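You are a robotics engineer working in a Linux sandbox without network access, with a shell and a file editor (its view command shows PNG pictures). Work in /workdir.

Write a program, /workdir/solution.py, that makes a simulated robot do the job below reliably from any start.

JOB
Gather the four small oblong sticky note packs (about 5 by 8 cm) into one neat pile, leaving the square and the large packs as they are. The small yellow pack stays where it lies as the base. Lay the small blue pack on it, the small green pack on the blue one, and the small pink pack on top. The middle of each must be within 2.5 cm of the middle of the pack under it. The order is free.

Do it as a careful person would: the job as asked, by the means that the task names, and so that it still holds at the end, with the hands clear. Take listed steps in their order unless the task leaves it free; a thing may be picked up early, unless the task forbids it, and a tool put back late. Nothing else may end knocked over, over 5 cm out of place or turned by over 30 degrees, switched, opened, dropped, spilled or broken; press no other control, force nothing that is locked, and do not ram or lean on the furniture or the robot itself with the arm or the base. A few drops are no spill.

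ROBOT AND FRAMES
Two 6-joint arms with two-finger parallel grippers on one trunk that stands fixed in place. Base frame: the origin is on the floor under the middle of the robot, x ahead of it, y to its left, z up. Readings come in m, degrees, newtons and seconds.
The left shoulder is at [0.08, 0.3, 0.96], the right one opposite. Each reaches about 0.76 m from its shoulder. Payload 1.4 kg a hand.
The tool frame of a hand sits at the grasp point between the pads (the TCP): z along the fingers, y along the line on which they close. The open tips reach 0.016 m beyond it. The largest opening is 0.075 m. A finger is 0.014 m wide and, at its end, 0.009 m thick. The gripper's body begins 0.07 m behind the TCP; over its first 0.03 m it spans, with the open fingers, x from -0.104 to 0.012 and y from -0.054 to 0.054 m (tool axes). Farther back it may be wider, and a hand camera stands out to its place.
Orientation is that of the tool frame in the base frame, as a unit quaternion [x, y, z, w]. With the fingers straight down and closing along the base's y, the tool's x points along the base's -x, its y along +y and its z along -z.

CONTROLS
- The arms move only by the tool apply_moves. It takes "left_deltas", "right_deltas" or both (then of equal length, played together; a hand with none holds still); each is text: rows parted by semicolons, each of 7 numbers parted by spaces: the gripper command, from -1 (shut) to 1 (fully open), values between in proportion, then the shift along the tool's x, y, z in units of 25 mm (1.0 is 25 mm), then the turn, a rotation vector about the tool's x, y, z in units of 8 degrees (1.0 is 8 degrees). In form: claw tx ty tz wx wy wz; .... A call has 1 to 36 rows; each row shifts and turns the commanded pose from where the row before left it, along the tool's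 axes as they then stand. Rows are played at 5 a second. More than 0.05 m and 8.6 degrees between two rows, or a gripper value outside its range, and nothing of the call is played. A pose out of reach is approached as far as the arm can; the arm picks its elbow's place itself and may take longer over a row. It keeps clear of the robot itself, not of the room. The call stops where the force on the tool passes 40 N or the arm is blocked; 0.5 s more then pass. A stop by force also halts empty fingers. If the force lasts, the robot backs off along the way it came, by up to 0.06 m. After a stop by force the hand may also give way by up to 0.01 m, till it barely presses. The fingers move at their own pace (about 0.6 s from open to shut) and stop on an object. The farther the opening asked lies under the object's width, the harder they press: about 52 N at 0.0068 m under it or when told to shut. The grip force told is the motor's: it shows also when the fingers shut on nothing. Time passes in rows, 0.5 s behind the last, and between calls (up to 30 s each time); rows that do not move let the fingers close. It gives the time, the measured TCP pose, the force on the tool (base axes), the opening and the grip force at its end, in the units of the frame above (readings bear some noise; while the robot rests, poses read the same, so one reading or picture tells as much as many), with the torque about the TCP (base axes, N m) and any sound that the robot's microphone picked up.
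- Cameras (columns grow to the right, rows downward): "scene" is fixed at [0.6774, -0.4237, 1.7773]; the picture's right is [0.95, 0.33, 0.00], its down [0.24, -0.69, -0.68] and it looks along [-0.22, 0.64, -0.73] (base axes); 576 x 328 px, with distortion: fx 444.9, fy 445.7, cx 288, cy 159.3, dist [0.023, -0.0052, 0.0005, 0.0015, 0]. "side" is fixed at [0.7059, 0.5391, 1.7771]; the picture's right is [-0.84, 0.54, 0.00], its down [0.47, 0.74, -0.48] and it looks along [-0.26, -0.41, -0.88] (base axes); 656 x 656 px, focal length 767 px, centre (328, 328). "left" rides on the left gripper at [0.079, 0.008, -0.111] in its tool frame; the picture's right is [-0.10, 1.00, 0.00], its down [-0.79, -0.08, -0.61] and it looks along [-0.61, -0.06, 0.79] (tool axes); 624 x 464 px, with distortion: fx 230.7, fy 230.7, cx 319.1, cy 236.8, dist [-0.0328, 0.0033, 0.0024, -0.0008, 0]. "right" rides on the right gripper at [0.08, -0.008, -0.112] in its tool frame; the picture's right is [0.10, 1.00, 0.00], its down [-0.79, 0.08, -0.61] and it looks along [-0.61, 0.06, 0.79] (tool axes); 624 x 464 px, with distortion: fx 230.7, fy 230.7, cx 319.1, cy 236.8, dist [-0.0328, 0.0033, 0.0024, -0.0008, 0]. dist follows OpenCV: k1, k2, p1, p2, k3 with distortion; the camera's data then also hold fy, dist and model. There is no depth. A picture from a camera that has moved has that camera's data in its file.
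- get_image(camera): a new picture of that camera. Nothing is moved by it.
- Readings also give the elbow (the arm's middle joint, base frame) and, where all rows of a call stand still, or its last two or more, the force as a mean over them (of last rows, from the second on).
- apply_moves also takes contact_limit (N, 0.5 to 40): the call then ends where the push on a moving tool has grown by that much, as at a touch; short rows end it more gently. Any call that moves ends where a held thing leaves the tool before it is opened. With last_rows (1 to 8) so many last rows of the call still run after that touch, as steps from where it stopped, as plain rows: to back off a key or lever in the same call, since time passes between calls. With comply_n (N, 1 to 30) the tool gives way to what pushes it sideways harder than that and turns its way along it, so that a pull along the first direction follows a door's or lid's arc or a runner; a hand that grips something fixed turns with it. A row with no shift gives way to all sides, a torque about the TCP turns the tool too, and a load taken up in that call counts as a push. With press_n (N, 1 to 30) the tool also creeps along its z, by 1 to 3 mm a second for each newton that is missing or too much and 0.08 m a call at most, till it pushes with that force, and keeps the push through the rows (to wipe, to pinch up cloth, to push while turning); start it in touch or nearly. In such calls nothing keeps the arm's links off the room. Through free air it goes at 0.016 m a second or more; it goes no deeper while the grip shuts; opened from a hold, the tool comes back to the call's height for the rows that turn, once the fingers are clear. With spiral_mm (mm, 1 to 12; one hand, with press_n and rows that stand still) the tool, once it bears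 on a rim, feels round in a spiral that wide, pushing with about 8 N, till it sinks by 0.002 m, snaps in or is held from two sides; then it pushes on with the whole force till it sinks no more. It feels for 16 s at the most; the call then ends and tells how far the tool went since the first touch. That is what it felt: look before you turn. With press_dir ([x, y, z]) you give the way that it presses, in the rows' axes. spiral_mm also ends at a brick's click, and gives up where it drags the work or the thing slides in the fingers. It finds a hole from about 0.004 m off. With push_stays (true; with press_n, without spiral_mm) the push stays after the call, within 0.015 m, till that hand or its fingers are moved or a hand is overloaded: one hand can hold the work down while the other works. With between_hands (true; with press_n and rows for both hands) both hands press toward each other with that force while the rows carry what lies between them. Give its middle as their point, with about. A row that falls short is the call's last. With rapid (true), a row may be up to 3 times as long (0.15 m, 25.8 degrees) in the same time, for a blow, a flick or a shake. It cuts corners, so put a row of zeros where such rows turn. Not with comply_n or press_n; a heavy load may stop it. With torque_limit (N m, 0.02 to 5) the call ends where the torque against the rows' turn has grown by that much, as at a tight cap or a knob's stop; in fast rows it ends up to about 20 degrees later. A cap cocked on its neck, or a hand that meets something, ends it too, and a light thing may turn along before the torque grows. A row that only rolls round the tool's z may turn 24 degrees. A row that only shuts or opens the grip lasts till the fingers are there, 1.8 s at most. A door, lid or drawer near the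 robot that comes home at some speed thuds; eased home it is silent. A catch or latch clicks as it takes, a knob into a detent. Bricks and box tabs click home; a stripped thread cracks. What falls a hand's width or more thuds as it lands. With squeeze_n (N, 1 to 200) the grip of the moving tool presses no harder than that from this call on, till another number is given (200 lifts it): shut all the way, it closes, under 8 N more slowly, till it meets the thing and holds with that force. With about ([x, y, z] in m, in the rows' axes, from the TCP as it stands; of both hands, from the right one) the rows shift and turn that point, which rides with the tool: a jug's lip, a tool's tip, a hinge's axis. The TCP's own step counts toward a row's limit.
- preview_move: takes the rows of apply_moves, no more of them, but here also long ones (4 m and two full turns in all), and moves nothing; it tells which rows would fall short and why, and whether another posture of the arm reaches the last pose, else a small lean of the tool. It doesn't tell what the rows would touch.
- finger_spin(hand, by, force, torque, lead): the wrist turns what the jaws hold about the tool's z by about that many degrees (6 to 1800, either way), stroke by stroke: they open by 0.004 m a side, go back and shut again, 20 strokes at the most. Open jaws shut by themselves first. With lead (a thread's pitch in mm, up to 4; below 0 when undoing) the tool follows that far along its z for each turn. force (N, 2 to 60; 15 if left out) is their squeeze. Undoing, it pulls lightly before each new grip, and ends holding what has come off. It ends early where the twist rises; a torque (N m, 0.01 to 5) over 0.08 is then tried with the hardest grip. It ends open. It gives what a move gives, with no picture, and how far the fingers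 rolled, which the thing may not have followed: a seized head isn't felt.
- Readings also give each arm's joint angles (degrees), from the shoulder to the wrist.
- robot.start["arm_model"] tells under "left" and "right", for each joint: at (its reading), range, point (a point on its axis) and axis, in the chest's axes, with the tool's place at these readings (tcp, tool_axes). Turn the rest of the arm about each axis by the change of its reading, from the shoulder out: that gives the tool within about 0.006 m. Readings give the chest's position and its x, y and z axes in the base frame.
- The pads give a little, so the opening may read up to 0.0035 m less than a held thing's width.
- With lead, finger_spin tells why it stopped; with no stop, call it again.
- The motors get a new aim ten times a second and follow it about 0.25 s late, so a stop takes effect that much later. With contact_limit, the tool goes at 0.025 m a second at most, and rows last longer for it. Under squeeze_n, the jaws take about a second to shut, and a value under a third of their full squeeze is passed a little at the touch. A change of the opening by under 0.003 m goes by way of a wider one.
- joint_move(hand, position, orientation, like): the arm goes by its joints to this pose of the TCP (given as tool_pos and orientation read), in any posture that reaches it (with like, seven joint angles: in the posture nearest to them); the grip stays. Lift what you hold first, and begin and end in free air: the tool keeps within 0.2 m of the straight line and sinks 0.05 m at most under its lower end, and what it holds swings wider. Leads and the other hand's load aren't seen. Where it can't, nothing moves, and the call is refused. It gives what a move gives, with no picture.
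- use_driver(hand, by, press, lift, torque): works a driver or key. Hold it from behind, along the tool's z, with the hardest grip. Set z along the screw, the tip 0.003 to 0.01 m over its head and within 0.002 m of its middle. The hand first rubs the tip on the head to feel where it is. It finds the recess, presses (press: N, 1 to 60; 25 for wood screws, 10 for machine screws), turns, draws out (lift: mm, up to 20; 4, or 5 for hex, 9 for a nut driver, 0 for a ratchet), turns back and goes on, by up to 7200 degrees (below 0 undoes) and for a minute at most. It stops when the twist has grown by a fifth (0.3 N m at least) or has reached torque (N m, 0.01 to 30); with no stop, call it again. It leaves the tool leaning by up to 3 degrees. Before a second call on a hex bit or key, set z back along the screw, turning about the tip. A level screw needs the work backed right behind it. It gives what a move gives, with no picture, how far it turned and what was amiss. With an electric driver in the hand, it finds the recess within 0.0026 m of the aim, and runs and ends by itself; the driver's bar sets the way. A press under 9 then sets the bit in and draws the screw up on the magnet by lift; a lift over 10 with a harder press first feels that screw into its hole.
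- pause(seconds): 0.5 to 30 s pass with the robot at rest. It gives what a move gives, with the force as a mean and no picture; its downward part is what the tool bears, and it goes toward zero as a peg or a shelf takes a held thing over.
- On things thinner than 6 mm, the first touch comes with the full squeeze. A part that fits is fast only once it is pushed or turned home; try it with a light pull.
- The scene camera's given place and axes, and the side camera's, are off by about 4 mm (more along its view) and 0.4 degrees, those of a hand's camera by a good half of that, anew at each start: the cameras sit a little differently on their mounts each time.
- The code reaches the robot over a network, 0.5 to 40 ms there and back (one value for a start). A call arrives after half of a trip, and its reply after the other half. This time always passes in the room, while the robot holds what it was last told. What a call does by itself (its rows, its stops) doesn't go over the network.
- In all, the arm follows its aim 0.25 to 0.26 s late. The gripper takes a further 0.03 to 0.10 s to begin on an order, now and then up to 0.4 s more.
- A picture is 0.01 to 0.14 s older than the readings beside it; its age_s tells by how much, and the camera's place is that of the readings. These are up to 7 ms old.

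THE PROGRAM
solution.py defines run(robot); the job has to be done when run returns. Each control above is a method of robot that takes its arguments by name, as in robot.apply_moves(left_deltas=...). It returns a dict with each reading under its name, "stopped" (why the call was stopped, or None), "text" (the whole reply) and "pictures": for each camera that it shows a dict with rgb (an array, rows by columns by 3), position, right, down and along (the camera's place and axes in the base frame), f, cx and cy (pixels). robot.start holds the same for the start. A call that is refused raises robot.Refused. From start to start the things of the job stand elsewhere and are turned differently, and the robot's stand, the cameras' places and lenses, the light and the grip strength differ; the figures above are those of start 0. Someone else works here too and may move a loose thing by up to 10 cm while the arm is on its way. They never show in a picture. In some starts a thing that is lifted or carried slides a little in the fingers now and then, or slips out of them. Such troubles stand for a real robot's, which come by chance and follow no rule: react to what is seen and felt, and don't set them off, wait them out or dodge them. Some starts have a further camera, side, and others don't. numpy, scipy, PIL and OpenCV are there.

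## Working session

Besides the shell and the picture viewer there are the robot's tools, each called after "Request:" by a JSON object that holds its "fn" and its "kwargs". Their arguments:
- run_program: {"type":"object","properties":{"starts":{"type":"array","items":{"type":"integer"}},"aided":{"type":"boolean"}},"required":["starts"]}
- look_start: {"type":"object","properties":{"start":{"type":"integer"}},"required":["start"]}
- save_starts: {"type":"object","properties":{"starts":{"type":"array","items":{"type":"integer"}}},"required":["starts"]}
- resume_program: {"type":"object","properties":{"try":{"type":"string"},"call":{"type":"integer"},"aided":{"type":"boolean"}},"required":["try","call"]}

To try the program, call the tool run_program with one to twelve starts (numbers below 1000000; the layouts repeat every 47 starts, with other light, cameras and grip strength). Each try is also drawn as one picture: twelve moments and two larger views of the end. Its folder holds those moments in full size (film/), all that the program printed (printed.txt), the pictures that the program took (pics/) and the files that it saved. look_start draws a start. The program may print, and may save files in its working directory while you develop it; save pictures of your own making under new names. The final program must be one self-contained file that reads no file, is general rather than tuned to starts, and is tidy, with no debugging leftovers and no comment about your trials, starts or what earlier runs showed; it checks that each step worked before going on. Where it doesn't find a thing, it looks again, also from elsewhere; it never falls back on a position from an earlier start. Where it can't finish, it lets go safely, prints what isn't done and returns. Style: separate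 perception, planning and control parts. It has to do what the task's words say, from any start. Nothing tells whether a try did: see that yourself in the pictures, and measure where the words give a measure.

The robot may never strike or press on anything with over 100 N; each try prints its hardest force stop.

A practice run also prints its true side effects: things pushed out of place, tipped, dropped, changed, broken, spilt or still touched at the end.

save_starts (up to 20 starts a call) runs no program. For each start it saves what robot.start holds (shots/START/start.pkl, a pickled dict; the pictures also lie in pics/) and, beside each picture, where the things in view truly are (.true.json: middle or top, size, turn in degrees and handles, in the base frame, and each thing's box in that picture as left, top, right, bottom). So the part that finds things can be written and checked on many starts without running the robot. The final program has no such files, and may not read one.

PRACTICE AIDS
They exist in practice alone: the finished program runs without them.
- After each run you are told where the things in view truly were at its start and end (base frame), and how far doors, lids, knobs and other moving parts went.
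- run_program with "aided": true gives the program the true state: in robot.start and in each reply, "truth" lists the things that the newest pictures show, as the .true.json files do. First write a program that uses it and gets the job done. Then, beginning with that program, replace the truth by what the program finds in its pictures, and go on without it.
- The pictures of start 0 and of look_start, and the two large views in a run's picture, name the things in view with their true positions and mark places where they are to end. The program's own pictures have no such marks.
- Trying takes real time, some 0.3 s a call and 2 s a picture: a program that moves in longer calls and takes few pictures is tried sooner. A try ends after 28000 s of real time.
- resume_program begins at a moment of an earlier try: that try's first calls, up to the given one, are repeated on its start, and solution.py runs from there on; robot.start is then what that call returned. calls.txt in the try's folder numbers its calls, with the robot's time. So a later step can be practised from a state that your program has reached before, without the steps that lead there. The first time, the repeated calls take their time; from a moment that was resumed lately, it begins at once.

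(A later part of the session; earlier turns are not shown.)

```bash
cd /workdir && cat src/c_scene.py src/d_eyes.py
```

```text
# ---------------------------------------------------------------------------
# Perception: the hand in its own picture, and the map of the shelf
# ---------------------------------------------------------------------------

# Two edges of a finger in tool axes, with y counted outward from its pad.
FINGER_EDGES = (np.array([[-6.3, 0, 14], [-14.8, 0, 4], [-27.2, 0, -15], [-40.6, 0, -35]]) / 1000,
                np.array([[7, 2.4, 12], [7, 5, -6], [7, 14.9, -35]]) / 1000)
FINGER_HULL = np.array([[8, -2, 19], [8, 5, 19], [-9, -2, 19], [-18, -2, 4], [-60, -2, -55],
                        [9, 30, -55], [9, -2, -55]]) / 1000

HAND_ERROR = np.array([0.006] * 3 + [np.radians(3.0)] * 3)    # true pose against the reading
HAND_DRIFT = np.array([0.004] * 3 + [np.radians(1.5)] * 3)    # its change from look to look


def on_fingers(shape, pose, gap):
    """A shape placed on each of the two fingers, in the base frame."""
    return [pose.apply((shape + [0, gap / 2, 0]) * [1, side, 1]) for side in (-1, 1)]


def mount_error(shots):
    """How far the hand camera sits from its given place, in tool axes.

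    Found by laying the fingers' known edges on the pictures: (view, pose, gap) each.
    """
    edges = []
    for view, pose, gap in shots:
        grey = cv2.GaussianBlur(np.sqrt(view.rgb.mean(2)), (0, 0), 0.8)
        lines = [line for edge in FINGER_EDGES for line in on_fingers(edge, pose, gap)]
        share = (np.arange(6)[:, None] + 0.5) / 6
        pieces = [(a, b) for line in lines for a, b in zip(line, line[1:])]
        points = np.concatenate([a + share * (b - a) for a, b in pieces])
        along = np.repeat([view.project(b) - view.project(a) for a, b in pieces], 6, axis=0)
        edges.append((points, along / np.linalg.norm(along, axis=1, keepdims=True),
                      cv2.Sobel(grey, -1, 1, 0) / 8, cv2.Sobel(grey, -1, 0, 1) / 8))
    best = np.zeros(3)
    for step, count in ((0.0012, 6), (0.0003, 4)):
        line = np.arange(-count, count + 1) * step
        shifts = best + np.stack(np.meshgrid(line, line, line), -1).reshape(-1, 3)
        score = np.zeros(len(shifts))
        for (view, pose, _), (points, along, across, down) in zip(shots, edges):
            pixels = view.project(points - (shifts @ pose.axes.T)[:, None])
            slope = sample(across, pixels) * along[:, 1] - sample(down, pixels) * along[:, 0]
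            score += np.sqrt(np.abs(slope) + 0.002).mean(1)
        best = shifts[(score * (1 - 0.004 * ((shifts / 0.0025) ** 2).sum(1))).argmax()]
    return best


def candidates(view, height, colours=COLOURS):
    """Boxes of any size that fit the view's colour patches, with how clearly they do."""
    found = []
    for colour in colours:
        for box in patches(view, colour, height):
            fit([view], [box], (), [(box, freedom(0.01, yaw=0.3, size=0.01))], (4, 3, 2))
            if box.size[1] > box.size[0]:
                box.axes, box.size = box.axes @ rotation(UP * np.pi / 2), box.size[[1, 0, 2]]
            found.append((clearness(view, box) * filled(view, box), box))
    return sorted(found, key=lambda pair: -pair[0])


def smallness(box, scale=1.0, spread=0.005):
    """1 for a box with just the outline of a small pack, falling to 0 for others."""
    return np.exp(-0.5 * (((box.size[:2] * scale - PAPER[:2]) / spread) ** 2).sum())


def shelf_height(views, guess):
    """The height at which most colours show a patch with the size of a small pack."""
    heights = guess + np.arange(-0.2, 0.2, 0.004)
    votes = np.zeros(len(heights))
    for view in views:
        found = candidates(view, guess)
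        scales = (view.place[2] - heights) / (view.place[2] - guess)
        for colour in COLOURS:
            votes += [max([clear * smallness(box, scale, 0.004) for clear, box in found
                           if box.colour == colour], default=0) for scale in scales]
    return heights[votes.argmax()] if votes.max() > 0.5 else None


def overlap(first, second):
    """Share of the smaller of two outlines that the other covers."""
    shapes = [cv2.convexHull((box.points(CORNERS)[:, :2] * 1000).astype(np.float32))
              for box in (first, second)]
    return cv2.intersectConvexConvex(*shapes)[0] / min(cv2.contourArea(s) for s in shapes)


def lying_on(box, others):
    return [other for other in others
            if other.foot[2] > box.foot[2] + THICK / 3 and overlap(box, other) > 0.03]


def sort_out(views, height):
    """The small pack of each colour, as far as seen, and the other packs."""
    found = [pair for view in views for pair in candidates(view, height) if pair[0] > 0.4]
    small, others = {}, []
    for colour in COLOURS:
        rated = [(clear ** 2 * smallness(box), box) for clear, box in found if box.colour == colour]
        merit, box = max(rated, key=lambda pair: pair[0], default=(0, None))
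        if merit > 0.2:
            small[colour] = Box(colour, box.foot, box.axes, PAPER)
    for _, box in sorted(found, key=lambda pair: -pair[0] ** 2 * pair[1].size[:2].prod()):
        if all(overlap(box, known) < (0.3 if known.colour == box.colour else 0.7)
               for known in others + list(small.values())):
            others.append(box)
    return small, others


class Shelf:
    """The map: the shelf's height, the small packs, and the ground that other things take."""

    CELL, CELLS = 0.002, 500

    def __init__(self, height, packs, large, views):
        self.height, self.packs = height, packs
        self.corner = (np.mean([box.foot[:2] for box in packs.values()], axis=0)
                       - self.CELL * self.CELLS / 2)
        self.taken = self._coloured_ground(views)
        taken = np.max(list(self.taken.values()), axis=0)
        self.clearance = self._distance(taken) - self._distance(1 - taken)
        middles = self._cells(np.array([box.foot for box in large + list(packs.values())]))
        safe = np.zeros((self.CELLS, self.CELLS), np.uint8)
        cv2.fillConvexPoly(safe, cv2.convexHull(middles.round().astype(np.int32)), 1)
        self.brink = self._distance(safe)

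    def _cells(self, points):
        return (points[..., :2] - self.corner) / self.CELL

    def _distance(self, grid):
        return np.minimum(cv2.distanceTransform(1 - grid, cv2.DIST_L2, 5) * self.CELL, 1.0)

    def _coloured_ground(self, views):
        """Per colour: the cells that show it, in all views, and hold no small pack."""
        line = np.arange(self.CELLS) * self.CELL
        ground = np.stack([*np.meshgrid(line + self.corner[0], line + self.corner[1]),
                           np.full((self.CELLS, self.CELLS), self.height + 0.007)], -1)
        shown = {colour: np.zeros(ground.shape[:2], bool) for colour in COLOURS}
        bare = np.zeros(ground.shape[:2], bool)
        for view in views:
            pixels, open_to_view = view.project(ground), view.free.copy()
            for box in self.packs.values():
                view.paint(open_to_view, box.points(CORNERS * [1.12, 1.18, 1.6] - 0.3 * UP), 0)
            seen = sample(open_to_view, pixels, cv2.INTER_NEAREST) > 0
            tints = {colour: sample(view.tint[colour], pixels) > 0.07 for colour in COLOURS}
            bare |= seen & ~np.any(list(tints.values()), axis=0)
            for colour in COLOURS:
                shown[colour] |= seen & tints[colour]
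        return {colour: cv2.morphologyEx((shown[colour] & ~bare).astype(np.uint8), cv2.MORPH_OPEN,
                                         np.ones((5, 5), np.uint8)) for colour in COLOURS}

    def backdrop(self, view):
        """Per colour: the pixels of a view at which large packs should show."""
        rows, columns = view.free.shape
        pixels = np.stack(np.meshgrid(np.arange(1.5, columns, 4), np.arange(1.5, rows, 4)), -1)
        cells = np.nan_to_num([self._cells(view.on_plane(pixels, self.height + rise))
                               for rise in (0, 0.007, 0.014)], nan=-1).clip(-1, self.CELLS)
        return {colour: cv2.resize(cv2.dilate(
            sample(grid, cells, cv2.INTER_NEAREST).max(0).reshape(pixels.shape[:2]),
            np.ones((3, 3), np.uint8)), (columns, rows)) for colour, grid in self.taken.items()}

    def gap_to_large(self, points):
        return sample(self.clearance, self._cells(points))

    def gap(self, points, without=None):
        """Level distance from points to anything that stands higher than they are."""
        gap = np.where(points[..., 2] < self.height + 2 * THICK, self.gap_to_large(points), 1.0)
        for box in self.besides(without):
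            gap = np.where(points[..., 2] < box.top,
                           np.minimum(gap, box.gap_to(points) - 0.0015), gap)
        return gap

    def astray(self, points):
        """How far points lie outside the area between the packs, which is surely shelf."""
        return 1 - sample(1 - self.brink, self._cells(points))

    def besides(self, colour):
        return [box for box in self.packs.values() if box.colour != colour]

    def resting(self, places, yaws, supports, large):
        """The poses in which packs come to lie at level places; large packs are `large` high."""
        sole = np.array([[x, y, 0] for x in np.linspace(-0.034, 0.034, 7)
                         for y in np.linspace(-0.021, 0.021, 5)])
        turns = rotation(times(yaws, UP))
        points = places[:, None] + sole @ turns.transpose(0, 2, 1)
        ground = self.height + (self.gap_to_large(points) < 0) * large[:, None]
        for box in supports:
            top = box.foot[2] + THICK - (points - box.foot)[..., :2] @ box.axes[:2, 2]
            ground = np.where(box.gap_to(points) < 0, np.maximum(ground, top), ground)
        steps = [0, -.07, .07, -.14, .14, -.21, .21, -.3, .3, -.42, .42]
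        slopes = np.column_stack(combinations(steps, steps))
        heights = np.repeat(ground[:, :1], len(slopes), axis=1)
        uneven = np.ptp(ground, axis=1) > 0
        heights[uneven] = (ground[uneven, None] - slopes @ sole[:, :2].T).max(2)
        best = (heights + 0.001 * np.abs(slopes).sum(1)).argmin(1)
        lean = rotation(np.arctan(slopes[best]) @ [[0, -1, 0], [1, 0, 0]])
        return Pose(np.column_stack([places[:, :2], heights[np.arange(len(best)), best]]),
                    turns @ lean)


STRAYING = 0.14      # a pack is sought this far around the place where it was last seen
UNSURE = freedom(0.002, yaw=0.03)            # how well the map knows a pack that hasn't moved


class Eyes:
    """Keeps the map of the packs, and the hand's true place in it, up to date."""

    def __init__(self, robot, arm):
        self.robot, self.arm = robot, arm
        self.shelf = None
        self.mount = np.zeros(3)     # the camera's error on its mount, in tool axes
        self.held = None             # the pack between the fingers, in the tool frame
        self.seen = set()            # the colours that the last look confirmed
        self.lost = {}               # packs that have left the place where they were last seen

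    @property
    def carried(self):
        """The held pack, in the map."""
        return self.held.at(self.arm.pose.then(self.held.pose))

    def holding(self):
        """Whether a pack is between the fingers; one that has slipped out counts as lost."""
        if self.held is not None and self.arm.gap < 0.8 * WRAPPED[1]:
            self.lost[self.held.colour], self.held = self.carried, None
        return self.held is not None

    def hand_view(self):
        """A new picture from the hand, with its camera where the hand is believed to be."""
        arm = self.arm
        view = View(self.robot.get_image(camera=arm.side)["pictures"][arm.side])
        view.on_hand = arm.read_pose.inverse().then(Pose(view.place, view.axes))
        self._seat(view, arm.pose, arm.gap)
        return view

    def _seat(self, view, hand, gap):
        camera = hand.then(Pose(view.on_hand.place + self.mount, view.on_hand.axes))
        view.place, view.axes = camera.place, camera.axes
        view.free[:] = 1
        for hull in on_fingers(FINGER_HULL, hand, gap):
            view.paint(view.free, hull, 0)

    def _hand_in(self, view):
        on_hand = Pose(view.on_hand.place + self.mount, view.on_hand.axes)
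        return Pose(view.place, view.axes).then(on_hand.inverse())

    def chart(self, shots, height, rough):
        """Make the map from (view, hand pose, gap) shots, given roughly placed packs."""
        if self.shelf is None:
            self.mount = mount_error(shots)
        for shot in shots:
            self._seat(*shot)
        views = [view for view, _, _ in shots]
        read = np.array([view.place for view in views])
        for index, view in enumerate(views):
            if index:
                view.place = view.place + views[0].place - read[0]
            align(view, rough, HAND_ERROR * np.repeat([2 if index else 5, 1], 3), COARSE, 2400)
            fit([view], rough, [(view, 3 * HAND_ERROR)], (), (10, 8, 6, 4))
        error = (read - [view.place for view in views]).mean(0)
        height += error[2]
        for view in views:
            view.place = view.place + error
        for _ in range(2):
            packs, large = sort_out(views, height)
            height += fit(views, list(packs.values()) + large,
                          [(view, HAND_ERROR) for view in views],
                          [(box, freedom(0.008, yaw=0.06)) for box in packs.values()]
                          + [(box, freedom(0.01, 0.005, 0, 0.1, 0.01, 0.008)) for box in large],
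                          (8, 6, 4, 3, 2, 2), rise=0.01)
        packs = {colour: box for colour, box in packs.items() if self._sure(views, box)}
        large = [box for box in large if box.size[:2].min() > 0.06 and self._sure(views, box)]
        if len(packs) >= 2:
            self.shelf = Shelf(height, packs, large, views)
            self.arm.seen_at(self._hand_in(views[-1]))

    @staticmethod
    def _sure(views, box):
        marks = [agreement(view, box) for view in views]
        marks = [share for share, visible in marks if visible > 0.6]
        return len(marks) > 0 and np.mean(marks) > 0.6

    def look(self, moved=None):
        """Take a picture and follow the hand and the packs; `moved` was just handled."""
        view, shelf = self.hand_view(), self.shelf
        view.backdrop = shelf.backdrop(view)
        if self.holding():
            self._follow_held(view)
        believed = Pose(view.place, view.axes)
        steady = self._locate(view, believed, moved)
        if moved:
            self.lose(moved)
        found = []
        for last in sorted(self.lost.values(), key=lambda box: box.foot[2]):
            found += self._find(view, last, steady)
        if found:
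            steady = self._locate(view, believed, *[box.colour for box in found])
        for box in sorted(shelf.besides(None), key=lambda box: -box.foot[2]):
            if box in steady + found or self._agreement(view, box)[1] < 0.25:
                continue
            if lying_on(box, shelf.besides(None) + list(self.lost.values())):
                steady += self._follow_covered(view, box)
            elif again := self._find(view, box, steady):
                found += again
            elif self._absent(view, box):
                self.lose(box.colour)
        fit([view], steady + found, [(view, HAND_DRIFT)],
            [(box, UNSURE) for box in steady]
            + [(box, self._looseness(box)) for box in found], (8, 5, 4, 3, 2), shelf.besides(None))
        self.seen = {box.colour for box in steady + found if self._agreement(view, box)[0] > 0.4}
        self.arm.seen_at(self._hand_in(view))

    def lose(self, colour):
        if colour in self.shelf.packs:
            self.lost[colour] = self.shelf.packs.pop(colour)

    def _agreement(self, view, box):
        return agreement(view, box, self.shelf.besides(box.colour))

    def _absent(self, view, box):
        """Whether a pack's colour is missing where the view should show it."""
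        points = box.points(FINE.inner)[FINE.exposed(view, box, self.shelf.besides(None))]
        return len(points) >= 12 and sample(view.evidence(box.colour)[0],
                                           view.project(points)).mean() < -0.05

    def _locate(self, view, believed, *unsure):
        """Place the camera by the packs that lie where they did; returns those packs."""
        packs = self.shelf.besides(None)
        view.place, view.axes = believed.place, believed.axes
        steady = [box for box in packs
                  if box.colour not in unsure and self._agreement(view, box)[1] > 0.25]
        while steady:
            align(view, steady, HAND_DRIFT, FINE, 800, packs)
            trial = [copy.copy(box) for box in steady]
            fit([view], trial, [(view, HAND_DRIFT)], [(box, UNSURE) for box in trial],
                (12, 8, 6, 4, 3), [box for box in packs if box not in steady])
            shares = [self._agreement(view, box)[0] for box in trial]
            if min(shares) > 0.45:
                break
            del steady[np.argmin(shares)]
            view.place, view.axes = believed.place, believed.axes
        view.backdrop = self.shelf.backdrop(view)
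        return steady

    def _follow_held(self, view):
        """Measure how the held pack sits between the fingers, and hide it from the view."""
        hand, close = self._hand_in(view), copy.copy(view)
        close.free = np.ones_like(view.free)
        close.tint = {colour: 1.4 * tint for colour, tint in view.tint.items()}   # it is in shade
        last = hand.then(self.held.pose)

        def slipped(draws):
            along, up, pitch = draws.T
            return last.then(Pose(np.column_stack([along, 0 * up, up]),
                                  rotation(times(pitch, np.array([0, 1, 0])))))

        box = search(close, self.held, slipped, np.array([0.008, 0.003, 0.1]), tries=800)
        fit([close], [box], (), [(box, freedom(0.003, 0.002, 0.04, 0.02))], (8, 6, 4, 3, 2))
        if agreement(close, box)[0] > 0.4:
            self.held = box.at(hand.inverse().then(box.pose))
        view.paint(view.free, box.points(CORNERS * [1.06, 1.08, 1.3] - 0.15 * UP), 0)

    def _follow_covered(self, view, last):
        """Measure anew a pack that was nudged under another; returns [] or [it]."""
        others = self.shelf.besides(last.colour)

        def nudged(draws):
            return Pose(last.foot + draws * [1, 1, 0], rotation(times(draws[:, 2], UP)) @ last.axes)

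        box = search(view, last, nudged, np.array([0.005, 0.005, 0.08]), lying_on(last, others),
                     tries=400)
        fit([view], [box], (), [(box, freedom(0.004, yaw=0.06))], (5, 4, 3, 2), others)
        if self._agreement(view, box)[0] < 0.6:
            return []
        self.shelf.packs[box.colour] = box
        return [box]

    def _find(self, view, last, steady):
        """Look for a pack near where it last was, and enter it in the map; returns [] or [it]."""
        shelf, colour = self.shelf, last.colour
        others = shelf.besides(colour)
        covers = [other for other in others if other.foot[2] > last.foot[2] + THICK / 2]
        supports = [other for other in others if other not in covers]

        def lying(draws):
            return shelf.resting(last.foot + draws[:, :3] * [1, 1, 0], last.yaw + draws[:, 2],
                                 supports, np.where(draws[:, 3] > 0.5, 2 * THICK, THICK))

        seeds = [[*(box.foot - last.foot)[:2], fold(box.yaw - last.yaw), 0]
                 for box in patches(view, colour, shelf.height)
                 if np.hypot(*(box.foot - last.foot)[:2]) < STRAYING]
        box = search(view, last, lying, np.array([0.035, 0.035, 0.6, 1]), covers, seeds)
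        view = copy.copy(view)
        fit([view], [box] + steady, [(view, HAND_DRIFT)], [(box, self._looseness(box))],
            (8, 6, 4, 3, 2), others)
        share, visible = self._agreement(view, box)
        moved = np.hypot(*(box.foot - last.foot)[:2])
        if share < 0.6 or visible < (0.3 if moved < 0.025 else 0.5) or moved > STRAYING:
            return []
        shelf.packs[colour] = box
        self.lost.pop(colour, None)
        return [box]

    @staticmethod
    def _looseness(box):
        return freedom(0.015, 0.003, 0.06, 0.2) if box.lean > 0.03 else freedom(0.015, yaw=0.2)
```

```bash
cd /workdir && cat src/e_kin.py src/f_plan.py
```

```text
# ---------------------------------------------------------------------------
# Planning: what the arm can reach
# ---------------------------------------------------------------------------

OPEN = 0.075
SPARE = 0.004                                # of the arm's length is never used
TIP = np.array([0.006, 0.0, 0.016])          # the fingers' lowest point when they lean


class Stance:
    """The hand with level jaws: where its fingertips are, which way and how far it leans.

    The three may be arrays, for many stances at once.
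    """

    def __init__(self, tip, heading, tilt):
        self.tip = np.array(tip, float)
        self.heading, self.tilt = np.broadcast_arrays(heading, tilt)

    def __getitem__(self, index):
        return Stance(self.tip[index], self.heading[index], self.tilt[index])

    @classmethod
    def of(cls, pose):
        heading = np.arctan2(-pose.axes[0, 1], pose.axes[1, 1])
        fingers = pose.axes[:, 2]
        return cls(pose.apply(TIP), heading, np.arctan2(fingers @ direction(heading), -fingers[2]))

    @property
    def pose(self):
        fingers = times(np.sin(self.tilt), direction(self.heading)) - times(np.cos(self.tilt), UP)
        jaws = direction(self.heading + np.pi / 2)
        axes = np.stack([np.cross(jaws, fingers), jaws, fingers], -1)
        return Pose(self.tip - axes @ TIP, axes)

    def shifted(self, offset):
        return Stance(self.tip + offset, self.heading, self.tilt)

    def raised(self, height):
        return self.shifted(times(height, UP))

    def at_height(self, height):
        return self.raised(height - self.tip[..., 2])

    def toward(self, other, share):
        return Stance(self.tip + times(share, other.tip - self.tip),
                      self.heading + share * (other.heading - self.heading),
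                      self.tilt + share * (other.tilt - self.tilt))

    def following(self, before, after):
        """The same stance toward a pack that has turned out to lie a little differently."""
        turn = fold(after.yaw - before.yaw)
        return Stance(after.foot + rotation(UP * turn) @ (self.tip - before.foot),
                      self.heading + turn, self.tilt)


class Reach:
    """Closed-form inverse kinematics of one arm, with its lengths from the robot's model."""

    def __init__(self, start, side):
        model = start["arm_model"][side]
        point, axis = np.array(model["point"]), np.array(model["axis"])
        tool_axes = np.array(model["tool_axes"]).T
        self.origin = np.array(start["chest position"]) + [point[0, 0], point[0, 1], point[1, 2]]
        self.shoulder = np.linalg.norm((point[1] - point[0])[:2])
        upper, fore = point[3] - point[1], point[4] - point[3]
        self.upper, self.fore = np.linalg.norm(upper), np.linalg.norm(fore)
        wrist = point[5] + axis[5] * ((point[6] - point[5]) @ axis[5])
        self.link = np.linalg.norm(wrist - point[4])
        self.wrist = (wrist - model["tcp"]) @ tool_axes
        self.elbow_zero = np.radians(model["at"][3]) - np.arccos(
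            upper @ fore / (self.upper * self.fore))
        self.pitch_limit = np.radians(model["range"][4][1] - 3)
        self.swing_limit = np.radians(model["range"][5][1] - 90 - 5)
        self.roll_limit = np.radians(model["range"][6][1] - 5)

    def bearing(self, place):
        return np.arctan2(place[..., 1] - self.origin[1], place[..., 0] - self.origin[0])

    def distance(self, place):
        return np.linalg.norm(place[..., :2] - self.origin[:2], axis=-1) - self.shoulder

    def place(self, bearing, distance, height):
        return (self.origin * [1, 1, 0] + times(distance + self.shoulder, direction(bearing))
                + UP * height)

    def stretch(self, pose):
        """How much the elbow must swing for a move outward: 1 if square, more if straighter."""
        span = self.upper + self.fore - SPARE - self.room(pose)[0]
        return 1 / np.hypot(np.sin(self._bend(span)), 0.15)

    def _bend(self, span):
        return np.arccos(np.clip((span ** 2 - self.upper ** 2 - self.fore ** 2)
                                 / (2 * self.upper * self.fore), -1, 1))

    def room(self, pose):
        """What is left of the arm's length, and of the wrist's ranges (a radian as 0.1 m)."""
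        wrist = pose.apply(self.wrist)
        out = direction(self.bearing(wrist))
        fingers = pose.axes[..., 2]
        swing = np.arcsin(np.cross(out, fingers)[..., 2])
        lean = np.arctan2((fingers * out).sum(-1), -fingers[..., 2])
        unrolled = -times(np.cos(lean), out) - times(np.sin(lean), UP)
        roll = np.arccos(np.clip((pose.axes[..., 0] * unrolled).sum(-1), -1, 1))
        ahead = self.distance(wrist) - self.link * np.sin(lean)
        above = wrist[..., 2] - self.origin[2] + self.link * np.cos(lean)
        span = np.hypot(ahead, above)
        bend = self._bend(span)
        shoulder = np.arctan2(ahead, above) - np.arctan2(
            self.fore * np.sin(bend), self.upper + self.fore * np.cos(bend))
        pitch = np.pi - lean - shoulder - bend - self.elbow_zero
        angles = np.min([self.pitch_limit - np.abs(pitch), self.swing_limit - np.abs(swing),
                         self.roll_limit - roll], axis=0)
        return self.upper + self.fore - SPARE - span, 0.1 * angles


# ---------------------------------------------------------------------------
# Planning: grasps, placings and pushes
# ---------------------------------------------------------------------------

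TILT = np.radians(44)        # a lean that reaches far and keeps the camera off the shelf
HOVER = 0.016                # fingertips this far up pass over a pack
GRIP_HEIGHT = 0.0015         # of the fingertips above a pack's underside
FINGER_WIDTH = 0.016         # where the leaning finger meets a pack
PUSHER = 0.011               # radius of the shut fingertips
RIM = np.array([[x, y, 0.3] for x in (-.52, -.26, 0, .26, .52) for y in (-.53, 0, .53)
                if abs(x) > 0.5 or y])


def hand_gap(shelf, stance, opening, without):
    """The least level distance from the fingers and the camera to the things on the shelf."""
    pose = stance.pose
    gaps = [shelf.gap(pose.apply([0.090, 0, -0.115]) - 0.010 * UP, without) - 0.025]
    for side in (-1, 1):
        for along, thick in ((0.016, 0.009), (0.004, 0.009), (-0.012, 0.011), (-0.030, 0.016)):
            point = pose.apply([0.006, 0, along]) + times(
                side * (opening + thick) / 2, pose.axes[..., 1])
            gaps.append(shelf.gap(point - 0.003 * UP, without) - thick / 2 - 0.003)
    return np.min(gaps, axis=0)


def plan_place(arm, held, foot, yaw):
    """The stance that lays a held pack (tool frame) at `foot`, as near to `yaw` as it can.

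    Returns the stance and its cost.
    """
    level = np.clip(np.arctan2(-held.axes[0, 2], -held.axes[2, 2]), 0.4, 0.87)
    turn, extra = combinations(np.radians(np.arange(-90, 90.1, 2)), np.radians([0, 3, 6, 9]))
    stances = Stance(np.zeros((len(turn), 3)), arm.reach.bearing(foot) + turn,
                     np.minimum(level + extra, np.radians(53)))
    pose = stances.pose
    lowest = np.min([pose.apply(corner)[:, 2] for corner in held.points(CORNERS)], axis=0)
    stances = stances.shifted(foot - pose.apply(held.foot) * [1, 1, 0]).at_height(
        foot[2] - np.minimum(lowest, 0))
    room = arm.slack(stances.raised(HOVER))
    cost = (np.abs(fold(stances.heading - yaw)) + 8 * extra
            + 150 * np.maximum(0.007 - room, 0) + 250 * np.maximum(-room, 0))
    return stances[cost.argmin()], cost.min()


def held_as(box, stance):
    """Where a pack comes to sit in the tool frame when the jaws shut on it and square it."""
    turn = rotation(UP * fold(stance.heading - box.yaw))
    held = stance.pose.inverse().then(Pose(box.foot, turn @ box.axes))
    return box.at(Pose(held.place * [1, 0, 1], held.axes))


def plan_grasp(arm, shelf, box, foot, yaw, caution):
    """The stance and opening for taking a pack across its width, or None.

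    The pack is to be laid at `foot`; `caution` (0 to 3) widens the margins.
    """
    tilts, offsets = np.radians([32, 38, 44, 48]), np.array([0, 0.008, 0.016, 0.024])
    end, skew, opening, tilt, offset = combinations(
        [-np.pi, 0, np.pi], np.radians(np.arange(-22, 22.1, 2)), [OPEN, 0.067], tilts, offsets)
    bearing = arm.reach.bearing(box.foot)
    heading = bearing + fold(box.yaw - bearing) + end + skew
    axis = times(np.sign(direction(heading) @ box.axes[:, 0]), box.axes[:, 0])
    stances = Stance(box.foot - times(offset, axis), heading, tilt).raised(
        GRIP_HEIGHT - abs(box.axes[2, 1]) * box.size[1] / 2)
    stances = stances.at_height(np.maximum(stances.tip[:, 2], shelf.height + GRIP_HEIGHT))
    inside = (opening - WRAPPED[1] / np.cos(skew) - FINGER_WIDTH * np.abs(np.tan(skew))) / 2
    play = np.minimum(inside, hand_gap(shelf, stances, opening, box.colour))
    room = np.minimum(arm.slack(stances), arm.slack(stances.raised(HOVER)))
    onward = np.array([[plan_place(arm, held_as(box.flat_at(0), Stance(
        box.flat_at(GRIP_HEIGHT).foot - back * direction(box.yaw), box.yaw, lean)), foot, yaw)[1]
        for back in offsets] for lean in tilts])
    cost = (150 * np.maximum(0.010 - play, 0) + 60 * np.maximum(0.010 - room, 0)
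            + 1.5 * np.abs(tilt - TILT) + 1200 * offset ** 2 + 0.2 * np.abs(heading - bearing)
            + np.tile(np.minimum(onward, 10).ravel(), len(skew) // onward.size))
    cost[(play < 0.0045 + 0.001 * caution) | (room < 0.002 + 0.002 * caution)] = np.inf
    best = cost.argmin()
    return (stances[best], opening[best]) if np.isfinite(cost[best]) else None


def slide(middle, yaw, pusher, way, gyration, friction):
    """One step of packs that yield to a round pusher; level vectors are complex numbers."""
    axis = np.exp(1j * yaw)
    local, way = (pusher - middle) / axis, way / axis
    touch = (np.clip(local.real, -WRAPPED[0] / 2, WRAPPED[0] / 2)
             + 1j * np.clip(local.imag, -WRAPPED[1] / 2, WRAPPED[1] / 2))
    distance = np.abs(touch - local) + 1e-9
    normal = (touch - local) / distance + 1e-9
    sticking = way - 1j * touch * (touch.conj() * way).imag / (gyration ** 2 + np.abs(touch) ** 2)
    force = normal * np.exp(1j * np.clip(np.angle(sticking / normal), -friction, friction))
    spin = (touch.conj() * force).imag / gyration ** 2
    yielding = (normal.conj() * (force + 1j * touch * spin)).real
    amount = np.maximum(PUSHER - distance, 0) / np.maximum(yielding, 0.3)
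    return middle + amount * force * axis, yaw + amount * spin


def spatial(level_vector, height):
    return np.stack([level_vector.real, level_vector.imag,
                     np.full(level_vector.shape, height)], -1)


def widest_headings(arm, bearing, height):
    """Per distance from the shoulder: how far a grasping hand can turn from straight out."""
    distances, turns = np.arange(0.3, 0.8, 0.005), np.radians(np.arange(0, 111, 3))
    distance, turn = combinations(distances, turns)
    room = np.min([arm.slack(Stance(arm.reach.place(bearing, distance, height + HOVER),
                                    bearing + side * turn, TILT)) for side in (-1, 1)], axis=0)
    room = room.reshape(len(distances), -1) - 0.004
    return distances, np.where(room > 0, turns, 0).max(1) + 40 * np.minimum(room.max(1), 0)


def plan_push(arm, shelf, box, random, tries=1500, step=0.003, steps=26):
    """Start and end stance of a push along the shelf that makes a pack easier to grasp."""
    colour, height = box.colour, shelf.height
    bearing = arm.reach.bearing(box.foot)
    origin, axis = complex(*box.foot[:2]), np.exp(1j * box.yaw)
    around = random.uniform(-0.9, 0.9, (tries, 2)) * WRAPPED[:2] @ [1, 1j]
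    around *= 1.01 / np.maximum(np.abs(around.real) * 2 / WRAPPED[0],
                                np.abs(around.imag) * 2 / WRAPPED[1]) * random.uniform(1, 1.3, tries)
    touch = (np.clip(around.real, -WRAPPED[0] / 2, WRAPPED[0] / 2)
             + 1j * np.clip(around.imag, -WRAPPED[1] / 2, WRAPPED[1] / 2))
    outward = (around - touch) / np.abs(around - touch)
    way = -outward * axis * np.exp(1j * random.uniform(-0.9, 0.9, tries))
    start = origin + touch * axis + outward * axis * PUSHER - way * 0.007 / np.abs(
        (way / outward / axis).real)
    heading = arm.reach.bearing(spatial(start, height))
    gyration = np.array([0.040, 0.034, 0.048, 0.040])[:, None]
    friction = np.array([0.55, 0.75, 0.35, 0.55])[:, None]
    aside = 1j * way * np.array([0, 0.004, 0.004, -0.004])[:, None]
    middle, yaw = np.full((4, tries), origin), np.full((4, tries), box.yaw)
    rim = RIM[:, :2] * box.size[:2] @ [1, 1j]
    distances, widest = widest_headings(arm, bearing, height)
    tightest = min(0.006, shelf.gap(spatial(origin + rim * axis, height), colour).min() - 0.001)
    farthest = max(0.010, shelf.astray(box.foot) + 0.002)
    tilt = np.full(tries, TILT)
    tilt[arm.slack(Stance(spatial(start, height + HOVER), heading, tilt)) < 0.004] = np.radians(49)
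    alive = arm.slack(Stance(spatial(start, height + HOVER), heading, tilt)) > 0.002
    best = (np.inf, None)
    for count in range(steps):
        stances = Stance(spatial(start + way * step * count, height), heading, tilt)
        middle, yaw = slide(middle, yaw, start + way * step * count + aside, way, gyration, friction)
        middles, axes = spatial(middle, height), np.exp(1j * yaw)[..., None]
        gap = shelf.gap(spatial(middle[..., None] + rim * axes, height), colour).min(-1)
        alive &= ((gap > tightest) & (shelf.astray(middles) < farthest)).all(0)
        alive &= (hand_gap(shelf, stances, 0, colour) > 0.004) & (arm.slack(stances) > 0.002)
        skew = (np.abs(fold(yaw - arm.reach.bearing(middles)))
                - np.interp(arm.reach.distance(middles), distances, widest))
        beside = shelf.gap(spatial(middle[..., None] + np.array([0.040j, -0.040j]) * axes, height),
                           colour).min(-1)
        awkward = (np.maximum(skew - 0.1, 0) + 30 * np.maximum(0.018 - beside, 0)
                   + 20 * np.maximum(0.012 - gap, 0))
        cost = awkward.mean(0) + 2 * step * count + 0.3 * (tilt - TILT)
        cost[~alive | (np.abs(middle[0] - origin) < 0.005)] = np.inf
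        index = cost.argmin()
        if cost[index] < best[0]:
            first = Stance(spatial(start[index], height), heading[index], tilt[index])
            after = box.at(Pose(middles[0, index], rotation(UP * yaw[0, index])))
            best = (cost[index], (first.raised(GRIP_HEIGHT), stances[index], after))
    return best[1]


def free_spot(arm, shelf, box):
    """The nearest place on the shelf with room to lay a pack down and take it up again."""
    line = np.arange(-0.25, 0.25, 0.01)
    across, along = combinations(line, line)
    spots = spatial(complex(*box.foot[:2]) + across + 1j * along, shelf.height)
    cost = (np.hypot(across, along) + 20 * np.maximum(0.065 - shelf.gap(spots, box.colour), 0)
            + 50 * shelf.astray(spots) + 5 * np.maximum(arm.reach.distance(spots) - 0.56, 0))
    return spots[cost.argmin()]


def lookouts(arm, places, height, spread=1.0):
    """Three stances from which the hand's camera sees packs near the given places."""
    bearings, nearest = arm.reach.bearing(places), arm.reach.distance(places).min()
    middle, half = (bearings.max() + bearings.min()) / 2, np.radians(10) * spread
    distance = np.clip(nearest - 0.08, 0.33, 0.44)
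    return [arm.within_reach(Stance(
        arm.reach.place(middle + side * half, distance + 0.02 * abs(side), height),
        middle + side * (half - np.radians(10)), np.radians(29)), 0.025) for side in (0, 1, -1)]
```

```bash
cd /workdir && cat src/g_arm.py src/h_job.py; cat build.sh tail.py
```

```text
# ---------------------------------------------------------------------------
# Control: moving one arm
# ---------------------------------------------------------------------------

SAG = 0.005          # the soft arm hangs about this far under its command
FRICTION = 0.019     # and stays no higher than this over that place unless it bears on something
STRETCHING = 0.07    # the most by which the elbow's stretch changes in a row


class Arm:
    """One arm, commanded in the frame of the map.

    `offset` and `twist` say how far the hand truly is from its reading, as last seen.
    """

    def __init__(self, robot, side):
        self.robot, self.side = robot, side
        self.reach = Reach(robot.start, side)
        self.reading = robot.start
        self.offset, self.twist = np.zeros(3), np.eye(3)
        self.opening, self.lag_in_touch = OPEN, FRICTION
        self._take_up()

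    @property
    def read_pose(self):
        return Pose(self.reading[self.side + "_tool_pos"],
                    Rotation.from_quat(self.reading[self.side + "_orientation"]).as_matrix())

    @property
    def pose(self):
        return self._true(self.read_pose)

    @property
    def stance(self):
        return Stance.of(self.pose)

    @property
    def gap(self):
        return self.reading[self.side + "_finger_gap"]

    @property
    def lag(self):
        """How far the tool stays above its aim."""
        return self.read_pose.place[2] - self.aim.place[2]

    @property
    def bearing_on(self):
        return self.lag > self.lag_in_touch

    def _true(self, pose):
        return Pose(pose.place + self.offset, self.twist @ pose.axes)

    def _as_read(self, pose):
        return Pose(pose.place - self.offset, self.twist.T @ pose.axes)

    def seen_at(self, pose):
        self.offset = pose.place - self.read_pose.place
        self.twist = pose.axes @ self.read_pose.axes.T

    def slack(self, stance):
        """Room left to the arm's nearest limit, in metres; negative if there is none."""
        pose = stance.pose
        read = self._as_read(pose)
        return np.min([*self.reach.room(read), *self.reach.room(Pose(read.place, pose.axes))], axis=0)

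    def within_reach(self, stance, spare=0.0):
        """The stance, drawn back toward the shoulder as far as the arm's length demands."""
        for _ in range(4):
            lack = np.maximum(spare - self.reach.room(self._as_read(stance.pose))[0], 0)
            stance = stance.shifted(-times(lack, direction(self.reach.bearing(stance.tip))))
        return stance

    def move(self, *stances, step=0.02, turn=0.1):
        """Go through the stances, `step` metres or `turn` radians a row at the most.

        A hand strays from its reading while a nearly straight elbow swings, so rows are
        shorter there. Returns False if the arm was stopped.
        """
        rows, last = [], Stance.of(self._true(self.aim))
        for stance in stances:
            way = self.within_reach(last.toward(stance, np.linspace(0, 1, 400)))
            stretch = self.reach.stretch(self._as_read(way.pose))
            pace = np.maximum(np.linalg.norm(np.diff(way.tip, axis=0), axis=1) / step,
                              np.hypot(np.diff(way.heading), np.diff(way.tilt)) / turn)
            effort = np.cumsum(pace * np.maximum(stretch[1:] / 2, 1)
                               + np.abs(np.diff(stretch)) / STRETCHING + 1e-9)
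            marks = np.linspace(0, effort[-1], int(effort[-1]) + 2)[1:]
            for index in np.searchsorted(effort, marks):
                rows += self._rows_to(self._as_read(way[index + 1].pose))
            last = stance
        return self._play(rows)

    def lower(self, stance):
        """Ease down to a stance; returns by how much the fingertips stay above it."""
        command = stance.raised(0.011)
        going = self.move(stance.raised(HOVER), command, step=0.008)
        self.lag_in_touch = max(FRICTION, self.lag + 0.011)
        for _ in range(12):
            error = stance.tip - self.stance.tip
            if not going or self.bearing_on or error[2] > -0.001:
                break
            command = command.shifted([*error[:2] / 2, max(error[2] - 0.001, -0.005)])
            going = self.move(command)
        return self.stance.tip[2] - stance.tip[2]

    def sweep(self, start, end):
        """Go level from one stance to another, with the fingertips kept at its height."""
        height = Stance.of(self._true(self.aim)).tip[2]
        length = np.linalg.norm(end.tip - start.tip)
        for gone in [*np.arange(0.005, length - 0.003, 0.012), length]:
            if not self.move(start.toward(end, gone / length).at_height(height), step=0.005):
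                break
            height += 0.003 if self.bearing_on else start.tip[2] - self.stance.tip[2]

    def rise(self, height):
        """Lift the fingertips straight up to at least nearly this height."""
        command = self.stance.at_height(height)
        for _ in range(4):
            if self.stance.tip[2] > height - 0.008:
                break
            self.move(command, step=0.01)
            command = command.raised(0.006)

    def set_opening(self, opening):
        self.opening = opening
        self._play([np.zeros(6)])

    def _rows_to(self, pose):
        turn = Rotation.from_matrix(self.aim.axes.T @ pose.axes).as_rotvec()
        count = int(max(np.linalg.norm(turn) / 0.14,
                        np.linalg.norm(pose.place - self.aim.place) / 0.045)) + 1
        rows, axes = [], self.aim.axes
        for _ in range(count):
            rows.append(np.concatenate([(pose.place - self.aim.place) @ axes / 0.025,
                                        np.degrees(turn) / 8]) / count)
            axes = axes @ rotation(turn / count)
        self.aim = pose
        return rows

    def _play(self, rows):
        claw, short = 2 * self.opening / OPEN - 1, False
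        for first in range(0, len(rows), 36):
            text = "; ".join(" ".join(f"{value:.5f}" for value in (claw, *row))
                             for row in rows[first:first + 36])
            self.reading = self.robot.apply_moves(**{self.side + "_deltas": text})
            short |= "out of reach" in self.reading["text"]
            if self.reading["stopped"]:
                break
        if short or self.reading["stopped"]:
            self._take_up()
        return not self.reading["stopped"]

    def _take_up(self):
        """Begin from the measured pose; `aim` is where the command should leave the tool."""
        self.aim = Pose(self.read_pose.place - SAG * UP, self.read_pose.axes)


# ---------------------------------------------------------------------------
# Control: the job
# ---------------------------------------------------------------------------

NEAT = 0.015         # a pack farther than this from the middle of the one under it is laid anew
ENOUGH = 0.022       # what will do once that has been tried
ROUNDS = 60
DROP = 0.003         # a pack is let go this far above its place


class Job:
    """Looks, does the next thing that the pile needs, and looks again."""

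    def __init__(self, robot):
        self.robot = robot
        self.arm = self.eyes = None
        self.random = np.random.default_rng(0)
        self.misses = dict.fromkeys(COLOURS, 0)
        self.layings = dict.fromkeys(COLOURS, 0)

    @property
    def shelf(self):
        return self.eyes.shelf

    def work(self):
        self.survey()
        for _ in range(ROUNDS):
            if self.eyes.lost:
                self.seek()
            elif self.undone():
                self.add(self.undone()[0])
            else:
                self.inspect(self.shelf.packs[BASE])
                if not self.undone() and LAYERS[-1] in self.eyes.seen:
                    return
        raise Unfinished("too many tries")

    def undone(self):
        """The layers, from the bottom up, that aren't known to lie as they should."""
        packs = self.shelf.packs if self.eyes and self.shelf else {}
        for index, (lower, upper) in enumerate(zip(COLOURS, LAYERS)):
            if lower not in packs or upper not in packs:
                return LAYERS[index:]
            apart = packs[upper].foot - packs[lower].foot
            if (np.hypot(*apart[:2]) > (NEAT if self.layings[upper] < 3 else ENOUGH)
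                    or abs(apart[2] - THICK) > THICK / 2 or packs[upper].lean > 0.1):
                return LAYERS[index:]
        return ()

    def add(self, colour):
        """One step toward laying a pack on the pile; what lies in the way goes first."""
        under = COLOURS[COLOURS.index(colour) - 1]
        packs = self.shelf.packs
        later = [packs[name] for name in COLOURS[COLOURS.index(colour) + 1:]]
        in_the_way = lying_on(packs[colour], later) + lying_on(packs[under], later)
        if in_the_way:
            box = max(in_the_way, key=lambda box: box.top)
            goal = self.beside(box)
        else:
            box, goal = packs[colour], self.on_top_of(under)
        grasp = plan_grasp(self.arm, self.shelf, box, *goal(), self.misses[box.colour] % 4)
        if grasp is None:
            self.push(box)
        elif self.pick(box, *grasp):
            self.place(goal)

    def on_top_of(self, colour):
        """A goal: it tells, from the map as it then is, the place and yaw for a pack."""
        def goal():
            under = self.shelf.packs[colour]
            inward = self.shelf.packs[BASE].foot - under.foot
            return under.foot + np.clip(inward / 2, -0.005, 0.005) * [1, 1, 0] + THICK * UP, under.yaw
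        return goal

    def beside(self, box):
        spot = free_spot(self.arm, self.shelf, box)
        return lambda: (spot, self.arm.reach.bearing(spot))

    # Looking around

    def survey(self):
        """Find the packs roughly, choose the arm, and map the shelf with its hand's camera."""
        arms = [Arm(self.robot, side) for side in ("left", "right")]
        level = arms[0].reach.origin[2]
        for views in self.glimpses(arms, level):
            height = shelf_height(views, level)
            packs, large = sort_out(views, height) if height else ({}, [])
            if len(packs) < 2:
                continue
            places = np.array([box.foot for box in packs.values()])
            self.arm = min(arms, key=lambda arm: arm.reach.distance(places).max())
            self.eyes = Eyes(self.robot, self.arm)
            self.arm.rise(min(height + 0.04, level + 0.025))
            for spread in (1, 2):
                shots = []
                for stance in lookouts(self.arm, places, height + 0.11, spread):
                    self.arm.move(stance)
                    shots.append((self.eyes.hand_view(), self.arm.pose, self.arm.gap))
                self.eyes.chart(shots, height, list(packs.values()) + large)
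                if self.shelf and len(self.shelf.packs) == len(COLOURS):
                    return
        raise Unfinished("not all four small packs were found")

    def glimpses(self, arms, level):
        """Ever new views to search: from the fixed cameras, then from each raised hand."""
        pictures = self.robot.start["pictures"]
        fixed = [name for name in ("scene", "side") if name in pictures]
        yield [View(pictures[name]) for name in fixed]
        yield [View(self.robot.get_image(camera=name)["pictures"][name]) for name in fixed]
        for arm in arms:
            arm.rise(level + 0.025)
            inward = -np.sign(arm.reach.origin[1]) * np.radians(12)
            arm.move(Stance(arm.reach.place(inward, 0.38, level + 0.12), inward, np.radians(29)))
            yield [Eyes(self.robot, arm).hand_view()]

    def lookouts(self, spread=1):
        places = [box.foot for box in self.shelf.besides(None) + list(self.eyes.lost.values())]
        return lookouts(self.arm, np.array(places), self.shelf.height + 0.12, spread)

    def look_out(self, stance):
        """Go up to a stance with a view; the fingers open unless they hold a pack."""
        self.arm.rise(self.safe_height())
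        if not self.eyes.holding():
            self.arm.opening = OPEN
        self.arm.move(self.arm.within_reach(stance, 0.012))

    def seek(self):
        """Look for lost packs from above, from one place after another."""
        for stance in self.lookouts() + self.lookouts(2):
            self.look_out(stance)
            self.eyes.look()
            if not self.eyes.lost:
                return
        raise Unfinished("can't find the small pack of colour " + ", ".join(self.eyes.lost))

    def inspect(self, box, moved=None):
        """Stand back from a pack and look at it."""
        bearing = self.arm.reach.bearing(box.foot)
        stance = Stance(box.foot - 0.045 * direction(bearing), bearing, np.radians(35))
        self.look_out(stance.at_height(self.safe_height() + 0.02))
        self.eyes.look(moved)

    # Moving about

    def safe_height(self):
        """A height of the fingertips at which they, and what they hold, pass over everything."""
        top = max([self.shelf.height + 2 * THICK] + [box.top for box in self.shelf.besides(None)])
        if self.eyes.held is not None:
            top += max(self.arm.stance.tip[2] - self.eyes.carried.points(CORNERS)[:, 2].min(), 0)
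        return top + 0.024

    def travel(self, stance):
        loaded = self.eyes.holding()
        self.arm.rise(self.safe_height())
        if self.eyes.holding() == loaded:
            self.arm.move(stance.at_height(self.safe_height()))

    def approach(self, box, stance, opening):
        """Come to above a stance at a pack. Returns it as corrected, or None if it's off."""
        arm, eyes = self.arm, self.eyes
        arm.rise(self.safe_height())
        arm.opening = opening
        self.travel(stance)
        planned = copy.copy(box)
        for attempt in range(3):
            eyes.look()
            if box.colour not in eyes.seen:
                eyes.lose(box.colour)
            if eyes.lost or not alike(planned, self.shelf.packs[box.colour], 0.012):
                return None
            corrected = stance.following(planned, self.shelf.packs[box.colour])
            hover = arm.within_reach(corrected.at_height(box.top + 0.018))
            if attempt and np.hypot(*(arm.stance.tip - hover.tip)[:2]) < 0.007:
                break
            arm.move(hover, step=0.01)
        return corrected

    # Handling packs

    def push(self, box):
        """Nudge a pack along the shelf, with shut fingers, to where it can be grasped."""
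        plan = plan_push(self.arm, self.shelf, box, self.random)
        if plan is None:
            raise Unfinished(f"the small {box.colour} pack can't be grasped or pushed")
        start, end, after = plan
        planned = copy.copy(box)
        start = self.approach(box, start, 0.0)
        if start is None:
            return
        if self.arm.lower(start) < 0.004:
            self.arm.sweep(start, end.following(planned, self.shelf.packs[box.colour]))
            self.shelf.packs[box.colour] = after
        self.arm.rise(self.safe_height())
        self.eyes.look(box.colour)

    def pick(self, box, stance, opening):
        """Take a pack between the fingers; returns whether they hold it."""
        stance = self.approach(box, stance, opening)
        if stance is None:
            return False
        if self.arm.lower(stance) < 0.004:
            self.arm.set_opening(0.0)
            if abs(self.arm.gap - WRAPPED[1]) < 0.007:
                self.eyes.held = held_as(self.shelf.packs.pop(box.colour), self.arm.stance)
                return True
            self.arm.set_opening(opening)
        self.misses[box.colour] += 1
        self.inspect(box, box.colour)
        return False

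    def place(self, goal):
        """Carry the held pack to a goal and lay it down there."""
        arm, eyes, colour = self.arm, self.eyes, self.eyes.held.colour
        heading = None
        for attempt in range(6):
            if eyes.lost:
                self.seek()
            if not eyes.holding():
                return
            foot, yaw = goal()
            stance, _ = plan_place(arm, eyes.held, foot, yaw if heading is None else heading)
            hover = arm.within_reach(stance.at_height(self.safe_height()))
            off = np.hypot(*(arm.stance.tip - hover.tip)[:2])
            if heading is not None and off < 0.012 + 0.002 * attempt:
                break
            heading = stance.heading
            self.travel(stance)
            if not eyes.holding():
                return self.inspect(eyes.lost[colour])
            eyes.look()
        else:
            raise Unfinished(f"the small {colour} pack can't be brought to its place")
        arm.lower(stance.raised(DROP))
        if not eyes.holding():
            return self.inspect(eyes.lost[colour])
        self.inspect(self.let_go(foot[2]), colour)
        self.layings[colour] += 1

    def let_go(self, height):
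        """Open the fingers; returns the pack as it should now lie."""
        laid = self.eyes.carried.flat_at(height)
        self.arm.set_opening(OPEN)
        self.shelf.packs[laid.colour], self.eyes.held = laid, None
        return laid

    def leave(self):
        """Set down whatever is held, and take the hand away from the packs."""
        if self.eyes is None or self.shelf is None:
            return
        if self.eyes.holding():
            spot, yaw = self.beside(self.eyes.carried)()
            stance, _ = plan_place(self.arm, self.eyes.held, spot, yaw)
            self.travel(stance)
            self.arm.lower(stance)
            self.let_go(spot[2])
        self.look_out(self.lookouts()[0])


def run(robot):
    job = Job(robot)
    try:
        job.work()
        print("The four small packs are piled: yellow, blue, green, pink.")
    except (Unfinished, robot.Refused) as trouble:
        print(f"Not finished ({trouble}). Not on the pile: {', '.join(job.undone()) or 'none'}.")
    finally:
        job.leave()
#!/bin/bash
cd /workdir; cat src/*.py > solution.py; [ "$1" = final ] || cat tail.py >> solution.py; python -m py_compile solution.py


# ---- development hooks ----
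import sys,types,pickle,time,functools
_m=sys.modules['dev']=types.ModuleType('dev')
for _k,_c in list(globals().items()):
    if isinstance(_c,type) and _c.__module__==__name__: _c.__module__='dev';setattr(_m,_k,_c)
VERBOSE=True;NOSIDE=True
DBG=open('dbg.txt','w');G={}
np.set_printoptions(suppress=True,precision=1,linewidth=200)
def say(*a): print(*a,file=DBG,flush=True)
def _h():
    j=G.get('job');return j.shelf.height if j and j.eyes and j.eyes.shelf else 0.92
def fb(b): return '%s[%.0f %.0f %.0f y%.0f l%.0f]'%(b.colour[0],*(b.foot[:2]*1000),(b.foot[2]-_h())*1000,np.degrees(fold(b.yaw)),np.degrees(b.lean))
def fs(s): return '(%.0f %.0f %.1f h%.0f t%.0f)'%(*(s.tip[:2]*1000),(s.tip[2]-_h())*1000,np.degrees(s.heading),np.degrees(s.tilt))
def ft(r): return ' '.join('%s[%.0f %.0f %.0f y%.0f l%.0f]'%({(.079,.054):'b',(.079,.061):'y',(.084,.054):'g',(.079,.059):'p'}.get(tuple(t['size'][:2]),'?'),t['centre'][0]*1000,t['centre'][1]*1000,t['centre'][2]*1000-925,np.degrees(fold(np.radians(t['yaw']))),t['tilt']) for t in r.get('truth',[]) if t['name'].startswith('small st'))
def fm(x): return fb(x) if isinstance(x,Box) else fs(x) if isinstance(x,Stance) else '%.4f'%x if isinstance(x,float) else '('+' '.join(map(fm,x))+')' if isinstance(x,tuple) else x if isinstance(x,str) else str(x) if x is None or isinstance(x,(bool,np.bool_)) else '.'
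def wrap(owner,name,f):
    old=owner[name] if isinstance(owner,dict) else getattr(owner,name)
    new=functools.wraps(old)(lambda *a,**k:f(old,*a,**k))
    owner.__setitem__(name,new) if isinstance(owner,dict) else setattr(owner,name,new)
def plain(old,*a,**k):
    t=time.time();r=old(*a,**k);say('  ',old.__name__,'->',fm(r),'%.1fs'%(time.time()-t));return r
for n in ('plan_grasp','plan_push'): wrap(globals(),n,plain)
def jobstep(old,self,*a,**k):
    G['job']=self;say('==',old.__name__,*map(fm,a));return old(self,*a,**k)
for n in ('survey','seek','inspect','push','pick','place','leave'): wrap(Job,n,jobstep)
def armstep(old,self,*a,**k):
    r=old(self,*a,**k);say('    ',old.__name__,*map(fm,a),'at',fs(self.stance),'gap %.1f'%(self.gap*1000),'sl %.0f'%(self.slack(self.stance)*1000),'t%.0f'%self.reading['time_s']);return r
for n in ('lower','sweep','set_opening'): wrap(Arm,n,armstep)
def play(old,self,rows):
    r=old(self,rows)
    if VERBOSE: say('        .',len(rows),fs(self.stance),'aim-read',(self.aim.place-self.read_pose.place)*1000,'F',np.array(self.reading[self.side+'_force']))
    if self.reading['stopped']: say('    STOPPED',self.reading['stopped'],fs(self.stance),self.gap,self.reading[self.side+'_force'])
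    for l in self.reading['text'].split('\n'):
        if 'out of reach' in l: say('    SHORT',l[l.find(': ')+2:],self.reading[self.side+'_joint angles'])
        if 'sound' in l or 'thud' in l: say('    SOUND',l)
    return r
wrap(Arm,'_play',play)
class Spy:
    def __init__(self,r): self.r=r;self.start=r.start;self.Refused=r.Refused;self.pic=None
    def apply_moves(self,**k): return self.r.apply_moves(**k)
    def get_image(self,**k):
        self.pic=self.r.get_image(**k);watch(self.pic);return self.pic
def watch(r):
    now=[((t['name'],tuple(t['size'])),np.array(t['centre'])) for t in r.get('truth',[]) if 'sticky' in t['name'] and not t['name'].startswith('small st')]
    old=G.setdefault('all',[])
    for k,c in now:
        if not any(k==k2 and np.linalg.norm(c-c2)<0.006 for k2,c2 in old):
            for k2,c2 in old:
                if k==k2 and np.linalg.norm(c-c2)<0.11 and not any(k==k3 and np.linalg.norm(c3-c2)<0.006 for k3,c3 in now): say('    BIGMOVED',k,c2*1000,c*1000)
            old.append((k,c))
def snap(e):
    a=copy.copy(e.arm);a.robot=None;c=copy.copy(e);c.robot=None;c.arm=a;sh=e.shelf
    if sh is not None: c.shelf=copy.copy(sh);c.shelf.taken=c.shelf.clearance=c.shelf.brink=None
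    return pickle.dumps(c)
def look(old,self,*a):
    s=snap(self);t=time.time();old(self,*a);n=G['n']=G.get('n',0)+1
    pickle.dump((s,a,self.robot.pic),open('look%02d.pkl'%n,'wb'))
    say('    look',n,*a,'at',fs(self.arm.stance),'off',self.arm.offset*1000,np.degrees(Rotation.from_matrix(self.arm.twist).as_rotvec()),' '.join(fb(b)+('' if c in self.seen else '?') for c,b in self.shelf.packs.items()),'LOST '+str(list(self.lost)) if self.lost else '','held '+fb(self.held.at(self.arm.pose.then(self.held.pose))) if self.held is not None else '','%.1fs'%(time.time()-t))
    if 'truth' in self.robot.pic: say('       true',ft(self.robot.pic))
wrap(Eyes,'look',look)
def chart(old,self,shots,*a):
    n=G['c']=G.get('c',0)+1
    light=[]
    for v,p,g in shots:
        v=copy.copy(v);v.tint=v.strength=None;v.rgb=v.rgb.astype(np.float16);light.append((v,p,g))
    pickle.dump((snap(self),light,a),open('chart%d.pkl'%n,'wb'));t=time.time();old(self,shots,*a)
    say('    chart',fm(a[0]),'mount',self.mount*1000,self.shelf and (fm(self.shelf.height),' '.join(map(fb,self.shelf.packs.values()))),'%.1fs'%(time.time()-t))
    if self.shelf: pickle.dump(self.shelf,open('shelf.pkl','wb'))
wrap(Eyes,'chart',chart)
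_run=run
def run(robot):
    say('start',ft(robot.start),list(robot.start['pictures']))
    watch(robot.start)
    if NOSIDE: robot.start['pictures'].pop('side',None)
    _run(Spy(robot))
```

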